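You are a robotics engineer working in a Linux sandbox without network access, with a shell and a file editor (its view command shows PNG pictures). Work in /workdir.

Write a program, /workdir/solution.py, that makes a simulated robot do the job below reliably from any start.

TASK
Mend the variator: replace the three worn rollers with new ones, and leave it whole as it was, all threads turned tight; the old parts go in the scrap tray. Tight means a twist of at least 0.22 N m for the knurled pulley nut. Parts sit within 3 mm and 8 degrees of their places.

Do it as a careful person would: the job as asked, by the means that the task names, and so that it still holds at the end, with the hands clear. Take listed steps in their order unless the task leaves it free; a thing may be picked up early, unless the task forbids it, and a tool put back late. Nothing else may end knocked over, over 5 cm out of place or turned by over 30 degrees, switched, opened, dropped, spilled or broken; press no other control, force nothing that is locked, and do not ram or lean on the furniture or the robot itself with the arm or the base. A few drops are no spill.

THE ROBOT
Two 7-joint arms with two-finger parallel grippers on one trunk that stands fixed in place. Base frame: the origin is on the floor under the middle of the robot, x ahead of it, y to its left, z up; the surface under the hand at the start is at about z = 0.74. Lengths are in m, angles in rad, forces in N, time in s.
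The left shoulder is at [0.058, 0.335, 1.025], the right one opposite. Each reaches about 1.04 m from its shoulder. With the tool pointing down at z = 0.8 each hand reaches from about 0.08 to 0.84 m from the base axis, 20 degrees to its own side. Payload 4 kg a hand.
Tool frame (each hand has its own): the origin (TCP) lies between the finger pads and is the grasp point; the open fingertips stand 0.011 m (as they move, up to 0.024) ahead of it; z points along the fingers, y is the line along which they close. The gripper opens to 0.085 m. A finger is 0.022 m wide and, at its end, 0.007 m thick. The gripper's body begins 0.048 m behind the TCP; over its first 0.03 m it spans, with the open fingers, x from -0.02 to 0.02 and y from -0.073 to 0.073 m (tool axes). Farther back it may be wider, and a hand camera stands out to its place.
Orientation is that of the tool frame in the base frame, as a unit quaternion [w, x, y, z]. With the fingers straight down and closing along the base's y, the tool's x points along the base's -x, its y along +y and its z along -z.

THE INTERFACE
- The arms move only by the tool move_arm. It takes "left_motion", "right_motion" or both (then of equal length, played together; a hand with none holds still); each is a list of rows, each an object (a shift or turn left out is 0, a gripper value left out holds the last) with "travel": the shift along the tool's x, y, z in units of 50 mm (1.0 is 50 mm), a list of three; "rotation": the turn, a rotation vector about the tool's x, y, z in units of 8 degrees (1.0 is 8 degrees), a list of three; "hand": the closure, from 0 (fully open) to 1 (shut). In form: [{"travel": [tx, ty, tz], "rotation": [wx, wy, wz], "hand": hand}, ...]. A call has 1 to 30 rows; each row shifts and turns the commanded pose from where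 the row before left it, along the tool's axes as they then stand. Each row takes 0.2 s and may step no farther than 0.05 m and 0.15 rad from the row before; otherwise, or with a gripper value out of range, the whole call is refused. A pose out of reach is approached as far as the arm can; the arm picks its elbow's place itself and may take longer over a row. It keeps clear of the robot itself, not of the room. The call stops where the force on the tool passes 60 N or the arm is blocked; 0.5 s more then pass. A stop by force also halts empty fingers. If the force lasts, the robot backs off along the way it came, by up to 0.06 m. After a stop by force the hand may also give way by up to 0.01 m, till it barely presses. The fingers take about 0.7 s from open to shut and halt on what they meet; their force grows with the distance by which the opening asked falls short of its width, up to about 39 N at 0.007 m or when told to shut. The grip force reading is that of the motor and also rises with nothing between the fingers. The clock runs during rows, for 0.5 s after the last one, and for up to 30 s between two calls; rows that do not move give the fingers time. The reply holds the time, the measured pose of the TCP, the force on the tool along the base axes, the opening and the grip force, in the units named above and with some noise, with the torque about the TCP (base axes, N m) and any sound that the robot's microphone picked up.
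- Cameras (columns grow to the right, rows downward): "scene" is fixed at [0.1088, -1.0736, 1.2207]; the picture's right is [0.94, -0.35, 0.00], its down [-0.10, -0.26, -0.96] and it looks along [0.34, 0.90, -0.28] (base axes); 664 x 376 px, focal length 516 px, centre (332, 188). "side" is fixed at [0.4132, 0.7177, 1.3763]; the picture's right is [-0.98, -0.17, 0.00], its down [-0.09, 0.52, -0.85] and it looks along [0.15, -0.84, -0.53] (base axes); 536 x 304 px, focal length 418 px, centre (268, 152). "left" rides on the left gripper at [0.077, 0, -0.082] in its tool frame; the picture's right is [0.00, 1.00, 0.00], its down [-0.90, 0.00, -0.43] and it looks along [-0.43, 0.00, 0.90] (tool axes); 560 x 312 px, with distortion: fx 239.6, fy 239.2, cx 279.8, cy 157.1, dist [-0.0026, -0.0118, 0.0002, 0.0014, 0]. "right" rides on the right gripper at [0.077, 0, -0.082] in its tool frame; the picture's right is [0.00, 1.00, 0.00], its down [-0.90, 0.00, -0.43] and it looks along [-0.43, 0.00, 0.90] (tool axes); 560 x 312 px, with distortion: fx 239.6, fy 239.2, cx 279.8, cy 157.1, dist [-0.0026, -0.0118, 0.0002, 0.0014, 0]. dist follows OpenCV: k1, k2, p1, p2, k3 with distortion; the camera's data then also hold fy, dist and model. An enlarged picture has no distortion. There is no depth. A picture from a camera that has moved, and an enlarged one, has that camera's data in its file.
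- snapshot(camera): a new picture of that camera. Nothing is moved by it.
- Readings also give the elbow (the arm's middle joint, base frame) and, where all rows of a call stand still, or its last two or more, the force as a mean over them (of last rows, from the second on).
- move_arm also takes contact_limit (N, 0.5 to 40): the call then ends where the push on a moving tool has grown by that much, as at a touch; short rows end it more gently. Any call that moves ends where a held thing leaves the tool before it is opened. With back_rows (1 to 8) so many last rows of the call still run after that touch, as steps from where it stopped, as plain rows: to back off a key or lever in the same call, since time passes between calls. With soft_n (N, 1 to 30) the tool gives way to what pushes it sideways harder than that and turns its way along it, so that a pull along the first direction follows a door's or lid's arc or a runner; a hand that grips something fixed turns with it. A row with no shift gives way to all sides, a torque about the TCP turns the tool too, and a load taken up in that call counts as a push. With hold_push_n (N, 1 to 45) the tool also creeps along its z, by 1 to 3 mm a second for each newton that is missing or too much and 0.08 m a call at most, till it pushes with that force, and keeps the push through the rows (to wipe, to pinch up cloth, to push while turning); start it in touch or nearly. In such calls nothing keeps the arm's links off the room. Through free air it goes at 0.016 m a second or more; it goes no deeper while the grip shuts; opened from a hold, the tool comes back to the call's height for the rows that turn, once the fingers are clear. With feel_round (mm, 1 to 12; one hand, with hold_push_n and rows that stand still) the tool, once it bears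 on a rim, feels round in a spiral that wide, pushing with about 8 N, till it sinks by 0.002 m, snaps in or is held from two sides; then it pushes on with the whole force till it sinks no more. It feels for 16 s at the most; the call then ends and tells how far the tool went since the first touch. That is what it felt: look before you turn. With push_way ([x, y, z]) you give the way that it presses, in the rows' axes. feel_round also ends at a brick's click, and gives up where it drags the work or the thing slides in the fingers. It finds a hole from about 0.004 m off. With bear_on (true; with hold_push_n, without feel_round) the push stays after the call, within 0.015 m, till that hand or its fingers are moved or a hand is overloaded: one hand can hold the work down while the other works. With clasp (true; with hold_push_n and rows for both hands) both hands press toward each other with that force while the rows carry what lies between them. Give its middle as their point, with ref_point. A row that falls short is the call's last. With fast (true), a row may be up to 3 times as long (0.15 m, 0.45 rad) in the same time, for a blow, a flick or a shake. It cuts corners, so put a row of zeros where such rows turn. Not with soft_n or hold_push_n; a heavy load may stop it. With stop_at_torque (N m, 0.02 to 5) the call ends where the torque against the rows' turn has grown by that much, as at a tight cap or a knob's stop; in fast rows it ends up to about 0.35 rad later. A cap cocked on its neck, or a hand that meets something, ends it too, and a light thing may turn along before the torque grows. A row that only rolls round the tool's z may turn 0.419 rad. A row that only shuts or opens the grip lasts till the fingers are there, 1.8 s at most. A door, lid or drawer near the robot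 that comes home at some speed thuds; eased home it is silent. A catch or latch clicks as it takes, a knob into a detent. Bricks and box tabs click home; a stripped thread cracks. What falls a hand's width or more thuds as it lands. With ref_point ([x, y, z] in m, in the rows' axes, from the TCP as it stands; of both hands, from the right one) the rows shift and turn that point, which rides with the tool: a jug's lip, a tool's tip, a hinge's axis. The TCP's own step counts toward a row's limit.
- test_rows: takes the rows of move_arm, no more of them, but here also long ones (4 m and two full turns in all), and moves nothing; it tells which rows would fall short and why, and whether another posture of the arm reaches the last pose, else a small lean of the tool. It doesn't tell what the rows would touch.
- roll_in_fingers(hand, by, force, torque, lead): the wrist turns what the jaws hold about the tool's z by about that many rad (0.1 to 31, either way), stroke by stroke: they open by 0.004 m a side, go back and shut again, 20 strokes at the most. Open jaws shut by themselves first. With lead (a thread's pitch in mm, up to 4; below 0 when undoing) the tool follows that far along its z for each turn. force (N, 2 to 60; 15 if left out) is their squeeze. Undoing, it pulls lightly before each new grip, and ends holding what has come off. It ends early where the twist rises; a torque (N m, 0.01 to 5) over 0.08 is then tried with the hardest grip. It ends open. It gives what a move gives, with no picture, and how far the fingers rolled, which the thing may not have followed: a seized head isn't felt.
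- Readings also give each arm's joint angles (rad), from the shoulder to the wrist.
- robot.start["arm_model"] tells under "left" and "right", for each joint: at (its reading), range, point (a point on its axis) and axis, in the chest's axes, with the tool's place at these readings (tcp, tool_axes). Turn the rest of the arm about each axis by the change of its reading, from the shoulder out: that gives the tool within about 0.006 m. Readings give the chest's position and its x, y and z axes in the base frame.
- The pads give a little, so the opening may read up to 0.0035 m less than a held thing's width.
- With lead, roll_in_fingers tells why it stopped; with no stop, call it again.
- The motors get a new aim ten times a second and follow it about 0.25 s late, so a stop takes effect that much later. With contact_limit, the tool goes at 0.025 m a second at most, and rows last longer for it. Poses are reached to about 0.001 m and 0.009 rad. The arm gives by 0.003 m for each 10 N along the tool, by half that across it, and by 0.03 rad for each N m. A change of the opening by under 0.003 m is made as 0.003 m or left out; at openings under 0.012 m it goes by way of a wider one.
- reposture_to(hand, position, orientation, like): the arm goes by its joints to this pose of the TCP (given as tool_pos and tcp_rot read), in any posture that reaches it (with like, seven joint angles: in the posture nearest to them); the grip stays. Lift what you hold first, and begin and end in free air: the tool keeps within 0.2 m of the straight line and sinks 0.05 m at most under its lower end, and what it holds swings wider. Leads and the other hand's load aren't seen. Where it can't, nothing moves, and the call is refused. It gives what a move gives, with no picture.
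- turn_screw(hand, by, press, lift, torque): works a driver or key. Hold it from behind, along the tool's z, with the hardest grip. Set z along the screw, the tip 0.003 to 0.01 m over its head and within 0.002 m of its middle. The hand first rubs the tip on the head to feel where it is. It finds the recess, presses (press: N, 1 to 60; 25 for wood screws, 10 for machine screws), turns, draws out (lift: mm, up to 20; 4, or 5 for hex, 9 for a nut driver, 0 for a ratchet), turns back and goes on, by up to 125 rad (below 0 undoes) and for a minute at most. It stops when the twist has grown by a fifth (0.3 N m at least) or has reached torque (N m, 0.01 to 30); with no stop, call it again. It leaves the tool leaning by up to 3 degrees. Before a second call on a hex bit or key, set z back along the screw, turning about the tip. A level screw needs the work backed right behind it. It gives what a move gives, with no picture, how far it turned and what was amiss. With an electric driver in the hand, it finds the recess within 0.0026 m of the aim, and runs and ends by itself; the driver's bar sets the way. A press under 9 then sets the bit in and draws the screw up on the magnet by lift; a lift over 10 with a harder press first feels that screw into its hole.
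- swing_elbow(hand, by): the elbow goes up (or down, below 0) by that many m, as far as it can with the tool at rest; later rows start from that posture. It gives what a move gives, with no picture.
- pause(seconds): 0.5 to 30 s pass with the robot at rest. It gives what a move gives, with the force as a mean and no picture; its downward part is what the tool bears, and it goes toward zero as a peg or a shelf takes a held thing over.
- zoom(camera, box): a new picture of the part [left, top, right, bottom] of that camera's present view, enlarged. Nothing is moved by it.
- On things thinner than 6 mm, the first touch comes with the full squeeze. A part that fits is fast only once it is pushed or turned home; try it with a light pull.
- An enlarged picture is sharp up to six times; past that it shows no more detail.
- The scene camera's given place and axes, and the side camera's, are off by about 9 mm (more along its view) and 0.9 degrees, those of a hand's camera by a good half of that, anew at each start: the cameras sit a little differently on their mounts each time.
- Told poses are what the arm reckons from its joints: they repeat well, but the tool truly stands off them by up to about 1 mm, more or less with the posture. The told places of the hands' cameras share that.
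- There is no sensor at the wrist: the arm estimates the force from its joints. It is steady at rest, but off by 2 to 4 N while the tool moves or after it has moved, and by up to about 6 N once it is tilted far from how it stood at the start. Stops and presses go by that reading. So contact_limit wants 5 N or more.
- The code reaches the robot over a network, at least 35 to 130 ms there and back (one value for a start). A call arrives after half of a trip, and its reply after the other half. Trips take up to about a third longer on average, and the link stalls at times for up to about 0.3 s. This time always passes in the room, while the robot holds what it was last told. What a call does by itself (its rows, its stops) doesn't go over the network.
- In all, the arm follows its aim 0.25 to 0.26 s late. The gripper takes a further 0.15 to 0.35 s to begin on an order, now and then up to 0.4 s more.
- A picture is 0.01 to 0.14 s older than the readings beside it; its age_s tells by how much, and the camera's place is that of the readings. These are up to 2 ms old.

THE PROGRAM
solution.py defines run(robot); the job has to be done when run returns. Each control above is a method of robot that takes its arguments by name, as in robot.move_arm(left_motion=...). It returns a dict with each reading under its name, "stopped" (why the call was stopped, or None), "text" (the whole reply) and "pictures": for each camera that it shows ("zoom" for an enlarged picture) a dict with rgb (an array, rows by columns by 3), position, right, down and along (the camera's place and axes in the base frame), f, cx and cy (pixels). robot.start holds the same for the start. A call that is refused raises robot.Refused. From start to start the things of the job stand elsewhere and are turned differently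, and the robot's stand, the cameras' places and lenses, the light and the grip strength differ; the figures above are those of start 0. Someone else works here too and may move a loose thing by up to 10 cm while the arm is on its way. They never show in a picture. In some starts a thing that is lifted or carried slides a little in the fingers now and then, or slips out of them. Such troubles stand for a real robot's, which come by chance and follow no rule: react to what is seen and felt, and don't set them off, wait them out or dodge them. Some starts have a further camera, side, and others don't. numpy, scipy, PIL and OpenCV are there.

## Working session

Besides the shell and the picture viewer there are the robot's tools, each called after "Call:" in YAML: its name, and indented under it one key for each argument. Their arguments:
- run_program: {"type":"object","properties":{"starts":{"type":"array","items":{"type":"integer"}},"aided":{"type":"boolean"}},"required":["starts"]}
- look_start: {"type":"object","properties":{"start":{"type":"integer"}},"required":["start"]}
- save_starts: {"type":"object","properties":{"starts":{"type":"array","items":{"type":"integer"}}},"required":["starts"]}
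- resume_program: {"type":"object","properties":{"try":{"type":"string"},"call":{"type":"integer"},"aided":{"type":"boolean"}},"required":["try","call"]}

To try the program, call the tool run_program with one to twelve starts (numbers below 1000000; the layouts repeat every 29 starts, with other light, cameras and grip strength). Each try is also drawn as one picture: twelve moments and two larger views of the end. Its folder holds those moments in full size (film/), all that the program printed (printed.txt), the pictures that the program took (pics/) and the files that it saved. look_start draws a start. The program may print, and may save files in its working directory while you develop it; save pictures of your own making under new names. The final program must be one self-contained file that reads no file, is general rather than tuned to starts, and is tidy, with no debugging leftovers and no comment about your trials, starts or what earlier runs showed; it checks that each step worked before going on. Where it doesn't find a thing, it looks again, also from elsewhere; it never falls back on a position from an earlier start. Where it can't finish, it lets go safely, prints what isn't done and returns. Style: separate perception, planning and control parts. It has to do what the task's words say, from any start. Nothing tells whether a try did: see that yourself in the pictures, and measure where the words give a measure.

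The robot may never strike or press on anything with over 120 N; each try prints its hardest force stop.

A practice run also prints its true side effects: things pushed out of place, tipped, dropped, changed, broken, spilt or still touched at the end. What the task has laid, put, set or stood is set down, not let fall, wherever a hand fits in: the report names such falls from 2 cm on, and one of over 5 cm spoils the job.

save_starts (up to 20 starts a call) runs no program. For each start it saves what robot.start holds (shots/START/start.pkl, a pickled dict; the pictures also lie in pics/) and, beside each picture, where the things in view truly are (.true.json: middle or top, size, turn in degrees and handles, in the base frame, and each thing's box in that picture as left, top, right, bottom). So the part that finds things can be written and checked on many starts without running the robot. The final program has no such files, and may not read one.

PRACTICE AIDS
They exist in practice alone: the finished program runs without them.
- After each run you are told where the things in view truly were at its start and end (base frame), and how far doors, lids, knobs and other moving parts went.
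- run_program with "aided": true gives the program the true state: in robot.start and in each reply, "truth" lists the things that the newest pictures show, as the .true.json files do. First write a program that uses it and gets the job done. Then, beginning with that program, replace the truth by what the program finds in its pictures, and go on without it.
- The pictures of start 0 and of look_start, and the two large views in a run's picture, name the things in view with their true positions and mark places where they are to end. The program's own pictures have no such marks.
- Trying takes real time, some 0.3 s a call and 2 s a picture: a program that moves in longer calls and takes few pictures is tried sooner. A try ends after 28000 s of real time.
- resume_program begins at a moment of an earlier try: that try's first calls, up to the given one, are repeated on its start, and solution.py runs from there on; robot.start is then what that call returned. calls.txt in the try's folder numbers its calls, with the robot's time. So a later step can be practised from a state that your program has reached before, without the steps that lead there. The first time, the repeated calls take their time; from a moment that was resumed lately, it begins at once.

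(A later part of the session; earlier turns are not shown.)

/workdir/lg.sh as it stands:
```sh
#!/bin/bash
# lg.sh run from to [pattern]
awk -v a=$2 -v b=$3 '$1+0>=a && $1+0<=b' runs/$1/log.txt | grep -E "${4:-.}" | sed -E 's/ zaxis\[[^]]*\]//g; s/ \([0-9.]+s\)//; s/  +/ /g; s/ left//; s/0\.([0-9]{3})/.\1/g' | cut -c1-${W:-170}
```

Call:
run_program:
  starts: [0,1,4,6,9,12,14,17,21,23,25,27]
  aided: true

```text
start 0: the program ran to its end; ended at 1168 s after 467 calls; force stops 0; side effects: none; picture: runs/024_start0/film.png
truly, at the start (base frame, m): blue roller middle [0.551, 0.081, 0.751], turned 71.0 degrees; blue roller middle [0.798, -0.014, 0.751], turned 172.0 degrees; yellow roller middle [0.66, 0.098, 0.801], turned 90.0 degrees; blue roller middle [0.418, -0.157, 0.751], turned -13.0 degrees; yellow roller middle [0.627, 0.041, 0.801], turned -150.0 degrees; ramp plate middle [0.661, 0.06, 0.822], turned -90.0 degrees; knurled pulley nut middle [0.66, 0.06, 0.838], turned -90.0 degrees; worn roller middle [0.66, 0.022, 0.801], turned -90.0 degrees; worn roller middle [0.627, 0.079, 0.801], turned 150.0 degrees; scrap tray top [0.696, -0.126, 0.744], turned -94.0 degrees; roller cradle middle [0.59, -0.16, 0.745], turned -90.0 degrees; roller cradle middle [0.73, 0.28, 0.745], turned -90.0 degrees; scrap tray middle [0.696, -0.126, 0.754], turned -94.0 degrees; roller cradle middle [0.78, -0.16, 0.745], turned -90.0 degrees
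truly, at the end (base frame, m): blue roller middle [0.628, 0.079, 0.801], turned 150.0 degrees; blue roller middle [0.659, 0.023, 0.801], turned 90.0 degrees; yellow roller middle [0.66, 0.098, 0.801], turned 91.0 degrees; blue roller middle [0.693, 0.08, 0.802], turned 30.0 degrees; yellow roller middle [0.627, 0.041, 0.801], turned -150.0 degrees; ramp plate middle [0.661, 0.06, 0.822], turned -89.0 degrees; knurled pulley nut middle [0.66, 0.06, 0.838], turned 57.0 degrees; worn roller middle [0.701, -0.143, 0.753], turned 161.0 degrees; worn roller middle [0.697, -0.091, 0.756], turned -68.0 degrees; worn roller middle [0.668, -0.124, 0.756], turned -180.0 degrees; scrap tray top [0.696, -0.126, 0.744], turned -94.0 degrees
422s travel the worn roller slipped out of the fingers; 466s grip the fingers missed the worn roller; 626s travel the new roller slipped out of the fingers; 725s travel the new roller slipped out of the fingers; 878s travel the new roller slipped out of the fingers; 1168s END

start 1: the program ran to its end; ended at 1360 s after 570 calls; force stops 0; side effects: none; picture: runs/024_start1/film.png
truly, at the start (base frame, m): blue roller middle [0.465, -0.079, 0.751], turned -81.0 degrees; blue roller middle [0.725, 0.151, 0.751], turned -142.0 degrees; yellow roller middle [0.61, 0.148, 0.801], turned 90.0 degrees; blue roller middle [0.522, 0.063, 0.751], turned -66.0 degrees; yellow roller middle [0.577, 0.091, 0.801], turned -150.0 degrees; ramp plate middle [0.611, 0.11, 0.822], turned -90.0 degrees; knurled pulley nut middle [0.61, 0.11, 0.838], turned -90.0 degrees; worn roller middle [0.577, 0.129, 0.801], turned 150.0 degrees; scrap tray top [0.635, -0.139, 0.744], turned -91.0 degrees; roller cradle middle [0.54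, -0.11, 0.745], turned -90.0 degrees; roller cradle middle [0.68, 0.33, 0.745], turned -90.0 degrees; scrap tray middle [0.635, -0.139, 0.754], turned -91.0 degrees; roller cradle middle [0.73, -0.11, 0.745], turned -90.0 degrees
truly, at the end (base frame, m): blue roller middle [0.578, 0.129, 0.801], turned 150.0 degrees; yellow roller middle [0.643, 0.09, 0.801], turned -30.0 degrees; blue roller middle [0.61, 0.071, 0.801], turned 90.0 degrees; yellow roller middle [0.61, 0.148, 0.801], turned 90.0 degrees; blue roller middle [0.644, 0.129, 0.801], turned 30.0 degrees; yellow roller middle [0.577, 0.091, 0.801], turned -150.0 degrees; ramp plate middle [0.61, 0.11, 0.822], turned -90.0 degrees; knurled pulley nut middle [0.61, 0.11, 0.838], turned -89.0 degrees; worn roller middle [0.616, -0.168, 0.755], turned 0.0 degrees; worn roller middle [0.654, -0.13, 0.753], turned -151.0 degrees; worn roller middle [0.617, -0.111, 0.755], turned -158.0 degrees; scrap tray top [0.636, -0.139, 0.744], turned -91.0 degrees; roller cradle middle [0.68, 0.33, 0.745], turned -90.0 degrees
364s travel the worn roller slipped out of the fingers; 408s grip the fingers missed the worn roller; 451s grip the fingers missed the worn roller; 753s travel the new roller slipped out of the fingers; 1069s travel the plate slipped out of the fingers; 1360s END

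start 4: the program ran to its end; ended at 1177 s after 487 calls; force stops 0; side effects: none; picture: runs/024_start4/film.png
truly, at the start (base frame, m): blue roller middle [0.516, -0.013, 0.751], turned -109.0 degrees; blue roller middle [0.632, 0.17, 0.751], turned -142.0 degrees; yellow roller middle [0.66, 0.098, 0.801], turned 90.0 degrees; blue roller middle [0.548, 0.121, 0.751], turned -51.0 degrees; yellow roller middle [0.627, 0.041, 0.801], turned -150.0 degrees; ramp plate middle [0.661, 0.06, 0.822], turned -90.0 degrees; knurled pulley nut middle [0.66, 0.06, 0.838], turned -90.0 degrees; worn roller middle [0.627, 0.079, 0.801], turned 150.0 degrees; scrap tray top [0.668, -0.123, 0.744], turned -91.0 degrees; roller cradle middle [0.59, -0.16, 0.745], turned -90.0 degrees; scrap tray middle [0.668, -0.123, 0.754], turned -91.0 degrees; roller cradle middle [0.78, -0.16, 0.745], turned -90.0 degrees
truly, at the end (base frame, m): blue roller middle [0.627, 0.079, 0.801], turned 150.0 degrees; blue roller middle [0.66, 0.022, 0.801], turned -89.0 degrees; yellow roller middle [0.66, 0.098, 0.801], turned 90.0 degrees; blue roller middle [0.693, 0.078, 0.801], turned 30.0 degrees; yellow roller middle [0.627, 0.041, 0.801], turned -150.0 degrees; ramp plate middle [0.661, 0.06, 0.822], turned -90.0 degrees; knurled pulley nut middle [0.66, 0.06, 0.838], turned -119.0 degrees; worn roller middle [0.681, -0.135, 0.756], turned -22.0 degrees; worn roller middle [0.67, -0.099, 0.755], turned -67.0 degrees; worn roller middle [0.65, -0.137, 0.755], turned 158.0 degrees; scrap tray top [0.668, -0.123, 0.744], turned -91.0 degrees
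554s travel the new roller slipped out of the fingers; 717s travel the new roller slipped out of the fingers; 796s travel the new roller slipped out of the fingers; 1177s END

start 6: the program ran to its end; ended at 1266 s after 499 calls; force stops 0; side effects: none; picture: runs/024_start6/film.png
truly, at the start (base frame, m): blue roller middle [0.755, -0.223, 0.751], turned 119.0 degrees; blue roller middle [0.516, -0.144, 0.751], turned -29.0 degrees; blue roller middle [0.547, 0.063, 0.751], turned 77.0 degrees; yellow roller middle [0.627, 0.091, 0.801], turned -150.0 degrees; ramp plate middle [0.661, 0.11, 0.822], turned -90.0 degrees; knurled pulley nut middle [0.66, 0.11, 0.838], turned -90.0 degrees; worn roller middle [0.66, 0.072, 0.801], turned -90.0 degrees; scrap tray top [0.682, -0.119, 0.744], turned -93.0 degrees; roller cradle middle [0.59, -0.11, 0.745], turned -90.0 degrees; scrap tray middle [0.682, -0.119, 0.754], turned -93.0 degrees; roller cradle middle [0.78, -0.11, 0.745], turned -90.0 degrees
truly, at the end (base frame, m): blue roller middle [0.66, 0.072, 0.801], turned 90.0 degrees; yellow roller middle [0.693, 0.092, 0.801], turned -30.0 degrees; blue roller middle [0.628, 0.129, 0.801], turned -30.0 degrees; blue roller middle [0.693, 0.128, 0.801], turned -150.0 degrees; yellow roller middle [0.626, 0.091, 0.801], turned -150.0 degrees; ramp plate middle [0.661, 0.11, 0.822], turned -90.0 degrees; knurled pulley nut middle [0.66, 0.11, 0.838], turned -103.0 degrees; worn roller middle [0.666, -0.091, 0.755], turned 0.0 degrees; worn roller middle [0.695, -0.121, 0.756], turned -61.0 degrees; worn roller middle [0.653, -0.132, 0.756], turned -180.0 degrees; scrap tray top [0.682, -0.119, 0.744], turned -93.0 degrees
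505s travel the new roller slipped out of the fingers; 694s travel the new roller slipped out of the fingers; 815s travel the new roller slipped out of the fingers; 876s travel the new roller slipped out of the fingers; 1266s END

start 9: the program ran to its end; ended at 795 s after 353 calls; force stops 0; side effects: none; picture: runs/024_start9/film.png
truly, at the start (base frame, m): blue roller middle [0.714, 0.112, 0.751], turned -43.0 degrees; blue roller middle [0.421, -0.064, 0.751], turned 30.0 degrees; blue roller middle [0.684, -0.028, 0.751], turned 15.0 degrees; yellow roller middle [0.577, 0.041, 0.801], turned -150.0 degrees; ramp plate middle [0.611, 0.06, 0.822], turned -90.0 degrees; knurled pulley nut middle [0.61, 0.06, 0.838], turned -90.0 degrees; worn roller middle [0.61, 0.022, 0.801], turned -90.0 degrees; scrap tray top [0.642, -0.168, 0.744], turned -100.0 degrees; roller cradle middle [0.54, -0.16, 0.745], turned -90.0 degrees; roller cradle middle [0.68, 0.28, 0.745], turned -90.0 degrees; scrap tray middle [0.642, -0.168, 0.754], turned -100.0 degrees
truly, at the end (base frame, m): blue roller middle [0.714, 0.112, 0.751], turned -43.0 degrees; blue roller middle [0.421, -0.064, 0.751], turned 30.0 degrees; blue roller middle [0.684, -0.028, 0.751], turned 15.0 degrees; yellow roller middle [0.577, 0.041, 0.801], turned -150.0 degrees; ramp plate middle [0.437, 0.055, 0.748], turned -94.0 degrees; knurled pulley nut middle [0.597, 0.216, 0.747], turned -94.0 degrees; worn roller middle [0.65, -0.142, 0.755], turned -67.0 degrees; scrap tray top [0.642, -0.168, 0.744], turned -100.0 degrees
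Not done: the new rollers are not all in; the worn rollers are not all in the tray; the ramp plate is off; the nut is not tight. Reason: the left arm did not get there (out of reach).
391s travel the worn roller slipped out of the fingers; 454s find_missing a worn roller cannot be found; 523s travel there is no clear way for the hand; 523s travel there is no clear way for the hand; 786s travel the left arm did not get there (out of reach); 795s END

start 12: the program ran to its end; ended at 1065 s after 425 calls; force stops 0; side effects: none; picture: runs/024_start12/film.png
truly, at the start (base frame, m): blue roller middle [0.46, -0.127, 0.751], turned -82.0 degrees; blue roller middle [0.41, -0.158, 0.751], turned -96.0 degrees; yellow roller middle [0.61, 0.048, 0.801], turned 90.0 degrees; blue roller middle [0.368, -0.161, 0.751], turned 150.0 degrees; yellow roller middle [0.577, -0.009, 0.801], turned -150.0 degrees; ramp plate middle [0.61, 0.01, 0.822], turned -90.0 degrees; knurled pulley nut middle [0.61, 0.01, 0.838], turned -90.0 degrees; worn roller middle [0.61, -0.028, 0.801], turned -90.0 degrees; worn roller middle [0.577, 0.029, 0.801], turned 150.0 degrees; scrap tray top [0.626, -0.179, 0.744], turned -82.0 degrees; roller cradle middle [0.54, -0.21, 0.745], turned -90.0 degrees; roller cradle middle [0.68, 0.23, 0.745], turned -90.0 degrees; scrap tray middle [0.626, -0.179, 0.754], turned -82.0 degrees
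truly, at the end (base frame, m): blue roller middle [0.61, -0.028, 0.801], turned -90.0 degrees; yellow roller middle [0.643, -0.009, 0.801], turned -30.0 degrees; blue roller middle [0.577, 0.029, 0.801], turned -30.0 degrees; yellow roller middle [0.61, 0.048, 0.801], turned 90.0 degrees; blue roller middle [0.643, 0.029, 0.801], turned 30.0 degrees; yellow roller middle [0.577, -0.009, 0.801], turned -150.0 degrees; ramp plate middle [0.61, 0.011, 0.822], turned -90.0 degrees; knurled pulley nut middle [0.61, 0.01, 0.838], turned 71.0 degrees; worn roller middle [0.628, -0.213, 0.756], turned -67.0 degrees; worn roller middle [0.623, -0.154, 0.755], turned -89.0 degrees; worn roller middle [0.626, -0.178, 0.755], turned 90.0 degrees; scrap tray top [0.626, -0.179, 0.744], turned -82.0 degrees
448s put_down the place for the worn roller is not free; 564s travel the new roller slipped out of the fingers; 1065s END

start 14: the program ran to its end; ended at 1135 s after 458 calls; force stops 0; side effects: none; picture: runs/024_start14/film.png
truly, at the start (base frame, m): blue roller middle [0.625, 0.206, 0.751], turned 128.0 degrees; blue roller middle [0.569, 0.017, 0.751], turned 28.0 degrees; yellow roller middle [0.66, 0.148, 0.801], turned 90.0 degrees; blue roller middle [0.549, 0.089, 0.751], turned 47.0 degrees; yellow roller middle [0.627, 0.091, 0.801], turned -150.0 degrees; ramp plate middle [0.661, 0.11, 0.822], turned -90.0 degrees; knurled pulley nut middle [0.66, 0.11, 0.838], turned -90.0 degrees; worn roller middle [0.627, 0.129, 0.801], turned 150.0 degrees; scrap tray top [0.688, -0.087, 0.744], turned -83.0 degrees; roller cradle middle [0.59, -0.11, 0.745], turned -90.0 degrees; scrap tray middle [0.688, -0.087, 0.754], turned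 -83.0 degrees
truly, at the end (base frame, m): blue roller middle [0.627, 0.128, 0.801], turned -30.0 degrees; yellow roller middle [0.693, 0.091, 0.801], turned -30.0 degrees; blue roller middle [0.661, 0.071, 0.801], turned 90.0 degrees; yellow roller middle [0.66, 0.148, 0.801], turned 90.0 degrees; blue roller middle [0.693, 0.129, 0.801], turned 30.0 degrees; yellow roller middle [0.627, 0.091, 0.801], turned -150.0 degrees; ramp plate middle [0.661, 0.11, 0.822], turned -90.0 degrees; knurled pulley nut middle [0.66, 0.11, 0.838], turned -107.0 degrees; worn roller middle [0.69, -0.103, 0.755], turned -45.0 degrees; worn roller middle [0.669, -0.064, 0.755], turned 0.0 degrees; worn roller middle [0.706, -0.058, 0.755], turned -180.0 degrees; scrap tray top [0.688, -0.087, 0.744], turned -83.0 degrees
494s travel the new roller slipped out of the fingers; 640s grip the fingers missed the new roller; 651s measure the new roller is not where it was; 674s travel the new roller slipped out of the fingers; 760s travel the new roller slipped out of the fingers; 1135s END

start 17: the program ran to its end; ended at 1268 s after 524 calls; force stops 0; side effects: none; picture: runs/024_start17/film.png
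truly, at the start (base frame, m): blue roller middle [0.534, -0.15, 0.751], turned 33.0 degrees; blue roller middle [0.651, -0.127, 0.751], turned -112.0 degrees; blue roller middle [0.513, 0.197, 0.751], turned 99.0 degrees; yellow roller middle [0.627, 0.141, 0.801], turned -150.0 degrees; ramp plate middle [0.661, 0.16, 0.822], turned -90.0 degrees; knurled pulley nut middle [0.66, 0.16, 0.838], turned -90.0 degrees; worn roller middle [0.66, 0.122, 0.801], turned -90.0 degrees; scrap tray top [0.674, -0.029, 0.744], turned -84.0 degrees; roller cradle middle [0.59, -0.06, 0.745], turned -90.0 degrees; scrap tray middle [0.674, -0.029, 0.754], turned -84.0 degrees
truly, at the end (base frame, m): blue roller middle [0.627, 0.18, 0.801], turned 150.0 degrees; blue roller middle [0.661, 0.122, 0.801], turned 90.0 degrees; blue roller middle [0.693, 0.18, 0.802], turned -150.0 degrees; yellow roller middle [0.627, 0.141, 0.801], turned -150.0 degrees; ramp plate middle [0.661, 0.16, 0.822], turned -90.0 degrees; knurled pulley nut middle [0.66, 0.16, 0.838], turned 60.0 degrees; worn roller middle [0.678, -0.034, 0.753], turned -156.0 degrees; worn roller middle [0.692, 0.001, 0.755], turned 23.0 degrees; worn roller middle [0.652, -0.004, 0.755], turned -158.0 degrees; scrap tray top [0.674, -0.029, 0.744], turned -84.0 degrees
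416s travel the worn roller slipped out of the fingers; 523s travel the new roller slipped out of the fingers; 636s travel the new roller slipped out of the fingers; 784s travel the new roller slipped out of the fingers; 905s take the fingers met something over the new roller; 1268s END

start 21: the program ran to its end; ended at 919 s after 343 calls; force stops 0; side effects: none; picture: runs/024_start21/film.png
truly, at the start (base frame, m): blue roller middle [0.635, 0.044, 0.751], turned -20.0 degrees; blue roller middle [0.405, -0.061, 0.751], turned 31.0 degrees; blue roller middle [0.54, -0.209, 0.751], turned 62.0 degrees; yellow roller middle [0.627, 0.141, 0.801], turned -150.0 degrees; ramp plate middle [0.66, 0.16, 0.822], turned -90.0 degrees; knurled pulley nut middle [0.66, 0.16, 0.838], turned -90.0 degrees; worn roller middle [0.66, 0.122, 0.801], turned -90.0 degrees; scrap tray top [0.686, -0.062, 0.744], turned -96.0 degrees; roller cradle middle [0.59, -0.06, 0.745], turned -90.0 degrees; scrap tray middle [0.686, -0.062, 0.754], turned -96.0 degrees
truly, at the end (base frame, m): blue roller middle [0.628, 0.179, 0.801], turned -30.0 degrees; yellow roller middle [0.693, 0.141, 0.801], turned -30.0 degrees; blue roller middle [0.693, 0.179, 0.801], turned 30.0 degrees; blue roller middle [0.66, 0.123, 0.801], turned 90.0 degrees; yellow roller middle [0.627, 0.141, 0.801], turned -150.0 degrees; ramp plate middle [0.661, 0.16, 0.822], turned -90.0 degrees; knurled pulley nut middle [0.66, 0.16, 0.838], turned -120.0 degrees; worn roller middle [0.687, -0.078, 0.755], turned -68.0 degrees; worn roller middle [0.672, -0.032, 0.755], turned 0.0 degrees; worn roller middle [0.711, -0.037, 0.755], turned -180.0 degrees; scrap tray top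 [0.686, -0.062, 0.744], turned -96.0 degrees
443s calibrate the variator does not look as it should; 920s END

start 23: the program ran to its end; ended at 1348 s after 558 calls; force stops 0; side effects: none; picture: runs/024_start23/film.png
truly, at the start (base frame, m): blue roller middle [0.763, 0.049, 0.751], turned -88.0 degrees; blue roller middle [0.789, -0.041, 0.751], turned 25.0 degrees; blue roller middle [0.753, -0.134, 0.751], turned 5.0 degrees; yellow roller middle [0.627, -0.059, 0.801], turned -150.0 degrees; ramp plate middle [0.661, -0.04, 0.822], turned -90.0 degrees; knurled pulley nut middle [0.66, -0.04, 0.838], turned -90.0 degrees; worn roller middle [0.66, -0.078, 0.801], turned -90.0 degrees; scrap tray top [0.511, -0.073, 0.744], turned -64.0 degrees; scrap tray middle [0.511, -0.073, 0.754], turned -64.0 degrees; roller cradle middle [0.59, -0.26, 0.745], turned -90.0 degrees; roller cradle middle [0.73, 0.18, 0.745], turned -90.0 degrees
truly, at the end (base frame, m): blue roller middle [0.661, -0.077, 0.801], turned -90.0 degrees; blue roller middle [0.628, -0.021, 0.801], turned 150.0 degrees; blue roller middle [0.693, -0.021, 0.801], turned 30.0 degrees; yellow roller middle [0.627, -0.059, 0.801], turned -150.0 degrees; ramp plate middle [0.66, -0.04, 0.822], turned -90.0 degrees; knurled pulley nut middle [0.66, -0.04, 0.838], turned -102.0 degrees; worn roller middle [0.506, -0.107, 0.756], turned -136.0 degrees; worn roller middle [0.542, -0.089, 0.756], turned 22.0 degrees; worn roller middle [0.522, -0.052, 0.756], turned -158.0 degrees; scrap tray top [0.51, -0.074, 0.744], turned -64.0 degrees; roller cradle middle [0.59, -0.259, 0.745], turned -90.0 degrees
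464s travel the new roller slipped out of the fingers; 579s travel the new roller slipped out of the fingers; 593s measure the new roller is not where it was; 606s take_anyhow the new roller cannot be gripped; 803s travel the new roller slipped out of the fingers; 1348s END

start 25: the program ran to its end; ended at 352 s after 97 calls; force stops 1, the hardest at 64 N; side effects: variator pulley is still touched; picture: runs/024_start25/film.png
truly, at the start (base frame, m): blue roller middle [0.55, 0.076, 0.751], turned 82.0 degrees; blue roller middle [0.68, -0.162, 0.751], turned 90.0 degrees; blue roller middle [0.536, -0.172, 0.751], turned -6.0 degrees; yellow roller middle [0.627, 0.141, 0.801], turned -150.0 degrees; ramp plate middle [0.661, 0.16, 0.822], turned -90.0 degrees; knurled pulley nut middle [0.66, 0.16, 0.838], turned -90.0 degrees; worn roller middle [0.66, 0.122, 0.801], turned -90.0 degrees; worn roller middle [0.627, 0.179, 0.801], turned 150.0 degrees; scrap tray top [0.683, -0.011, 0.744], turned -73.0 degrees; roller cradle middle [0.59, -0.06, 0.745], turned -90.0 degrees
truly, at the end (base frame, m): blue roller middle [0.55, 0.076, 0.751], turned 82.0 degrees; blue roller middle [0.68, -0.162, 0.751], turned 90.0 degrees; blue roller middle [0.536, -0.172, 0.751], turned -6.0 degrees; yellow roller middle [0.627, 0.141, 0.801], turned -150.0 degrees; ramp plate middle [0.661, 0.16, 0.822], turned -90.0 degrees; knurled pulley nut middle [0.644, 0.311, 0.747], turned -84.0 degrees; worn roller middle [0.66, 0.122, 0.801], turned -90.0 degrees; worn roller middle [0.627, 0.179, 0.801], turned 150.0 degrees; scrap tray top [0.683, -0.011, 0.744], turned -73.0 degrees; scrap tray middle [0.683, -0.011, 0.754], turned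 -73.0 degrees; roller cradle middle [0.73, 0.38, 0.745], turned -90.0 degrees; roller cradle middle [0.59, -0.06, 0.745], turned -90.0 degrees; leaflet middle [0.932, 0.217, 0.873], turned -88.0 degrees; roller cradle middle [0.78, -0.06, 0.745], turned -90.0 degrees
Not done: the new rollers are not all in; the worn rollers are not all in the tray; the ramp plate is off; the nut is not tight. Reason: the left arm did not get there (stopped in row 5 (left hand): the arm was blocked (hand on something outside); the commanded pose is now the measured one).
313s touch the plate slipped out of the fingers; 318s travel the left arm did not get there (stopped in row 5 (left hand): the arm was blocked (hand on something outside); the commanded pose is now the measured one); 322s travel the left arm did not get there (stopped in row 5 (left hand): the arm was blocked (hand on something outside); the commanded pose is now the measured one); 327s travel the left arm did not get there (stopped in row 5 (left hand): the arm was blocked (hand on something outside); the commanded pose is now the measured one); 352s travel the left arm did not get there (stopped in row 6 (left hand): the force on the tool passed its limit at 64 N (the readings are from after the stop); the commanded pose is now the measured one); 352s END

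start 27: the program ran to its end; ended at 1414 s after 617 calls; force stops 0; side effects: none; picture: runs/024_start27/film.png
truly, at the start (base frame, m): blue roller middle [0.626, -0.209, 0.751], turned 6.0 degrees; yellow roller middle [0.693, 0.141, 0.801], turned -30.0 degrees; blue roller middle [0.643, 0.062, 0.751], turned 155.0 degrees; blue roller middle [0.408, 0.092, 0.751], turned 86.0 degrees; yellow roller middle [0.627, 0.141, 0.801], turned -150.0 degrees; ramp plate middle [0.661, 0.16, 0.822], turned -90.0 degrees; knurled pulley nut middle [0.66, 0.16, 0.838], turned -90.0 degrees; worn roller middle [0.66, 0.122, 0.801], turned -90.0 degrees; worn roller middle [0.627, 0.179, 0.801], turned 150.0 degrees; scrap tray top [0.698, -0.033, 0.744], turned -92.0 degrees; roller cradle middle [0.59, -0.06, 0.745], turned -90.0 degrees; scrap tray middle [0.698, -0.033, 0.754], turned -92.0 degrees
truly, at the end (base frame, m): blue roller middle [0.66, 0.122, 0.801], turned 90.0 degrees; yellow roller middle [0.693, 0.141, 0.801], turned -29.0 degrees; blue roller middle [0.627, 0.179, 0.801], turned 151.0 degrees; blue roller middle [0.693, 0.179, 0.801], turned 30.0 degrees; yellow roller middle [0.628, 0.141, 0.801], turned -149.0 degrees; ramp plate middle [0.661, 0.16, 0.822], turned -90.0 degrees; knurled pulley nut middle [0.66, 0.16, 0.838], turned -118.0 degrees; worn roller middle [0.719, -0.035, 0.755], turned -23.0 degrees; worn roller middle [0.674, -0.022, 0.756], turned -90.0 degrees; worn roller middle [0.698, 0.009, 0.755], turned -90.0 degrees; scrap tray top [0.698, -0.033, 0.744], turned -92.0 degrees
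349s travel the worn roller slipped out of the fingers; 387s grip the fingers missed the worn roller; 398s measure the worn roller is not where it was; 534s calibrate the variator does not look as it should; 1045s travel the new roller slipped out of the fingers; 1414s END
```

```bash
cd /workdir && W=260 ./lg.sh 024_start25 295 330; tail -32 runs/024_start25/calls.txt | cut -c1-200 | head -20
```

```text
 296.7 #69 touch P(.6443,.3120,.7638|y-16.0) .0025 -> True err_mm [-0.2 -0.1 -3.9] F[0.7, -0.5, 2.0]
 300.0 #71 take_off_plate 
 300.0 #71 hover_over plate
 303.0 #73 travel P(.6602,.1610,.8872|y-16.1) at P(.6602,.1600,.8868|y-16.1) tw3.16/3.14 o.0449 F[0.3, -0.3, -0.8]
 303.0 #74 on_axis V74 plate P(.6602,.1610,.8137|y-0.3) -> P(.6602,.1610,.8138|y-0.2) agree 0.77 TRUE err_mm [0.2 1. 0.3] yaw -90.0 tilt 0
 303.0 #74 hover_over -> plate:P(.6602,.1610,.8138|y-0.2) 
 306.5 #76 arrive P(.6602,.1610,.8672|y-16.1) errs [ 0.5 -1. -0.6] [-0.5 0.4 0.1]
 308.9 #77 touch P(.6602,.1610,.8422|y-16.1) .0030 -> False err_mm [-0.9 -0.3 0.2] F[0.3, 1.0, 1.1]
 310.5 #78 grip plate:P(.6602,.1610,.8138|y-0.2) .0314 at P(.6594,.1613,.8423|y-16.1) tw3.16/3.14 o.0309 F[0.1, 0.6, 1.1]
 311.9 #79 >> move_arm ['stopped in row 6 (left hand): the held thing the tool; the commanded pose is now the measured one']
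 313.0 #80 !! TROUBLE touch the plate slipped out of the fingers
 313.0 #80 recover 
 315.5 #81 >> move_arm ['stops so far: 1', 'stopped in row 7 (left hand): the arm was blocked (hand on something outside); the commanded pose is now the measured one']
 315.5 #81 straighten right at P(.4600,-.4756,1.1053|y92.1) tw5.07/5.09 o.0853 F[-0.2, 1.8, -0.2]
 315.5 #81 rest right
 315.5 #81 find_missing 
 315.5 #81 two_views [.6602 .161 .8137] .1175 .0700
 317.6 #82 >> move_arm ['stops so far: 2', 'stopped in row 5 (left hand): the arm was blocked (hand on something outside); the commanded pose is now the measured one']
 317.6 #82 !! TROUBLE travel the arm did not get there (stopped in row 5 (left hand): the arm was blocked (hand on something outside); the commanded pose is now the measured one)
 317.6 #82 recover 
 320.1 #83 >> move_arm ['stops so far: 3', 'stopped in row 7 (left hand): the arm was blocked (hand on something outside); the commanded pose is now the measured one']
 320.1 #83 straighten right at P(.4600,-.4756,1.1053|y92.1) tw5.07/5.09 o.0853 F[-0.2, 1.8, -0.2]
 320.1 #83 rest right
 320.1 #83 find_missing 
 320.1 #83 two_views [.6602 .161 .8137] .1175 .0700
 322.2 #84 >> move_arm ['stops so far: 4', 'stopped in row 5 (left hand): the arm was blocked (hand on something outside); the commanded pose is now the measured one']
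 322.2 #84 !! TROUBLE travel the arm did not get there (stopped in row 5 (left hand): the arm was blocked (hand on something outside); the commanded pose is now the measured one)
 322.2 #84 recover 
 324.7 #85 >> move_arm ['stops so far: 5', 'stopped in row 7 (left hand): the arm was blocked (hand on something outside); the commanded pose is now the measured one']
 324.7 #85 straighten right at P(.4600,-.4756,1.1053|y92.1) tw5.07/5.09 o.0853 F[-0.2, 1.8, -0.2]
 324.7 #85 rest right
 324.7 #85 find_missing 
 324.7 #85 two_views [.6602 .161 .8137] .1175 .0700
 326.8 #86 >> move_arm ['stops so far: 6', 'stopped in row 5 (left hand): the arm was blocked (hand on something outside); the commanded pose is now the measured one']
 326.8 #86 !! TROUBLE travel the arm did not get there (stopped in row 5 (left hand): the arm was blocked (hand on something outside); the commanded pose is now the measured one)
 326.8 #86 recover 
 329.3 #87 >> move_arm ['stops so far: 7', 'stopped in row 7 (left hand): the arm was blocked (hand on something outside); the commanded pose is now the measured one']
 329.3 #87 straighten right at P(.4600,-.4756,1.1053|y92.1) tw5.07/5.09 o.0853 F[-0.2, 1.8, -0.2]
 329.3 #87 rest right
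 329.3 #87 find_missing 
 329.3 #87 two_views [.6602 .161 .8137] .1175 .0700
66 293.1 s move_arm
67 294.2 s pause
68 295.6 s move_arm
69 296.7 s pause
70 298.1 s move_arm
71 300.0 s move_arm
72 301.0 s move_arm
73 303.0 s move_arm
74 303.1 s zoom
75 305.0 s move_arm
76 306.5 s move_arm
77 308.9 s move_arm
78 310.5 s move_arm
79 311.9 s move_arm
80 313.0 s pause
81 315.5 s move_arm
82 317.6 s move_arm
83 320.1 s move_arm
84 322.2 s move_arm
85 324.7 s move_arm
```

View /workdir/runs/024_start25/film.png

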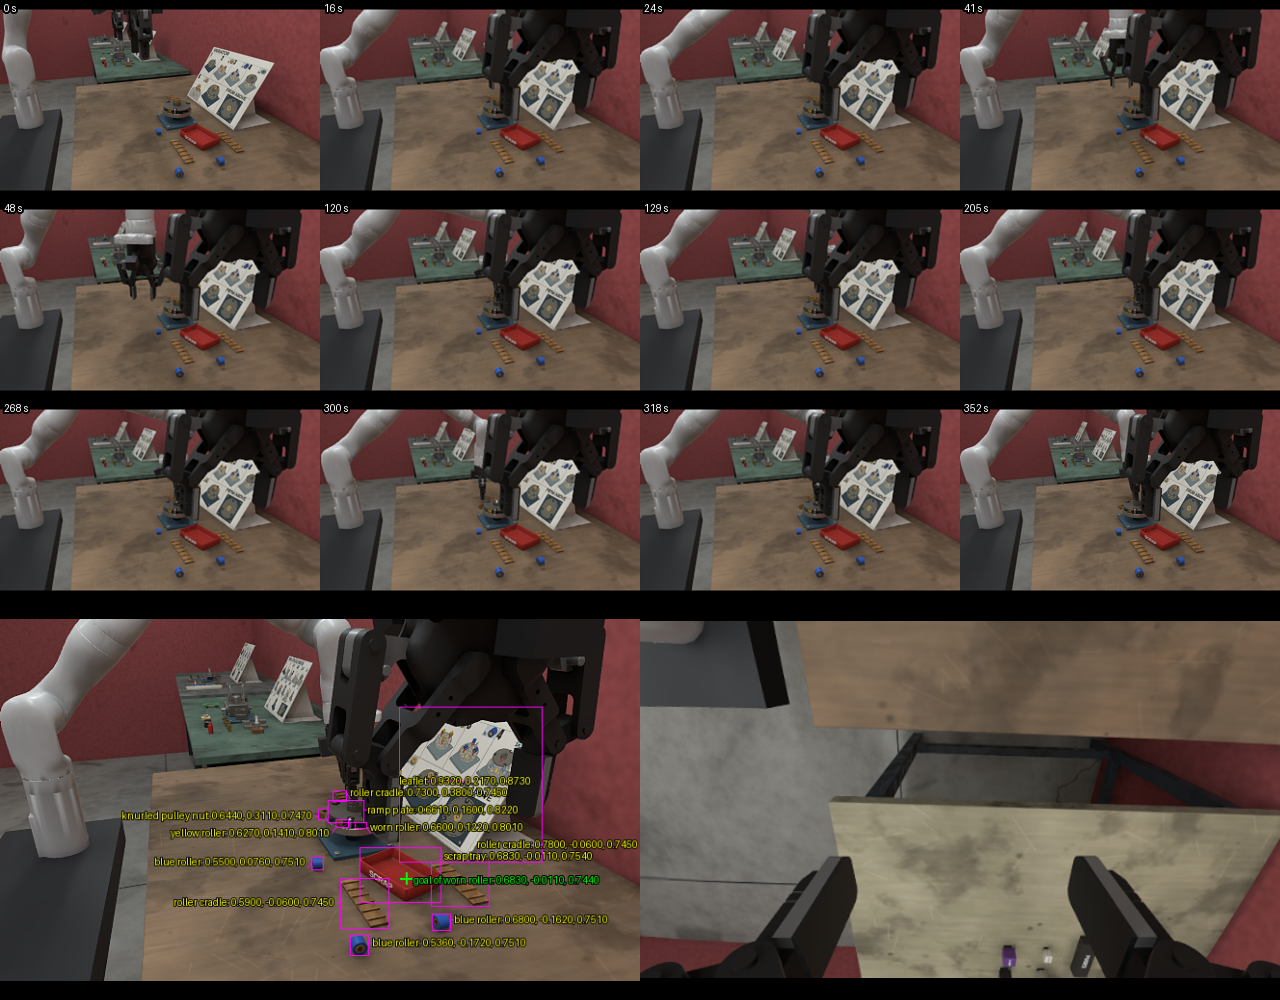

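```bash
cd /workdir && W=230 ./lg.sh 024_start9 385 560 "DROP|TROUBLE|spot_drum|locate|any_grasp|pinch|measure|take|calibrate|rest|>>" | head -50; W=230 ./lg.sh 024_start9 740 800 | tail -22
```

```text
 389.3 #117 DROP worn roller row 4 variator [.6101 .0603 .7401] [([0.61, .021, .801], 3), ([.622, .036, .814], 114)]
 390.9 #118 !! TROUBLE travel the worn roller slipped out of the fingers
 392.5 #119 rest right
 397.6 #123 spot_drum [V121, V123] worn roller mask .7401 
 453.8 #155 !! TROUBLE find_missing a worn roller cannot be found
 453.8 #155 rest right
 460.8 #159 spot_drum [V157, V159] worn roller mask .7401 
 522.9 #191 !! TROUBLE travel there is no clear way for the hand
 522.9 #191 !! TROUBLE travel there is no clear way for the hand
 522.9 #191 !! TROUBLE travel there is no clear way for the hand
 522.9 #191 !! TROUBLE travel there is no clear way for the hand
 522.9 #191 !! TROUBLE travel there is no clear way for the hand
 522.9 #191 !! TROUBLE travel there is no clear way for the hand
 522.9 #191 !! TROUBLE find_missing a worn roller cannot be found
 522.9 #191 rest right
 533.8 #195 spot_drum [V193, V195] worn roller mask .7401 
 784.6 #349 !! TROUBLE travel the arm did not get there (out of reach)
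 784.6 #349 recover 
 784.6 #349 straighten at P(.0800,.1816,.9291|y-21.9) tw5.68/5.21 o.0300 F[-1.8, 2.8, 0.9]
 784.6 #349 straighten right at P(.4573,-.4753,1.1047|y91.8) tw4.91/5.08 o.0852 F[1.9, -1.3, 0.0]
 784.6 #349 rest right
 784.6 #349 find_missing 
 784.6 #349 two_views [.6101 .0603 .8141] .0750 .0700
 785.4 #350 >> move_arm ["left hand out of reach, approached as far as the arm can: row 1 (row 1: the arm would meet the robot's body; short by .026 m and .105 rad)"]
 785.4 #350 !! TROUBLE travel the arm did not get there (out of reach)
 785.4 #350 recover 
 785.4 #350 straighten at P(.0800,.1816,.9291|y-21.9) tw5.68/5.21 o.0300 F[-1.7, 2.6, 1.1]
 785.4 #350 straighten right at P(.4573,-.4753,1.1047|y91.8) tw4.91/5.08 o.0852 F[1.9, -1.3, 0.0]
 785.4 #350 rest right
 785.4 #350 find_missing 
 785.4 #350 two_views [.6101 .0603 .8141] .0750 .0700
 786.3 #351 >> move_arm ["left hand out of reach, approached as far as the arm can: row 1 (row 1: the arm would meet the robot's body; short by .026 m and .105 rad)"]
 786.3 #351 !! TROUBLE travel the arm did not get there (out of reach)
 786.3 #351 withdraw 
 786.3 #351 rest
 794.9 #353 travel P(.4598,.4754,1.1048|y130.5) at P(.4604,.4746,1.1053|y130.3) tw5.69/5.08 o.0300 F[-1.5, 0.2, 0.8]
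 794.9 #353 rest right
 794.9 #353 END
```

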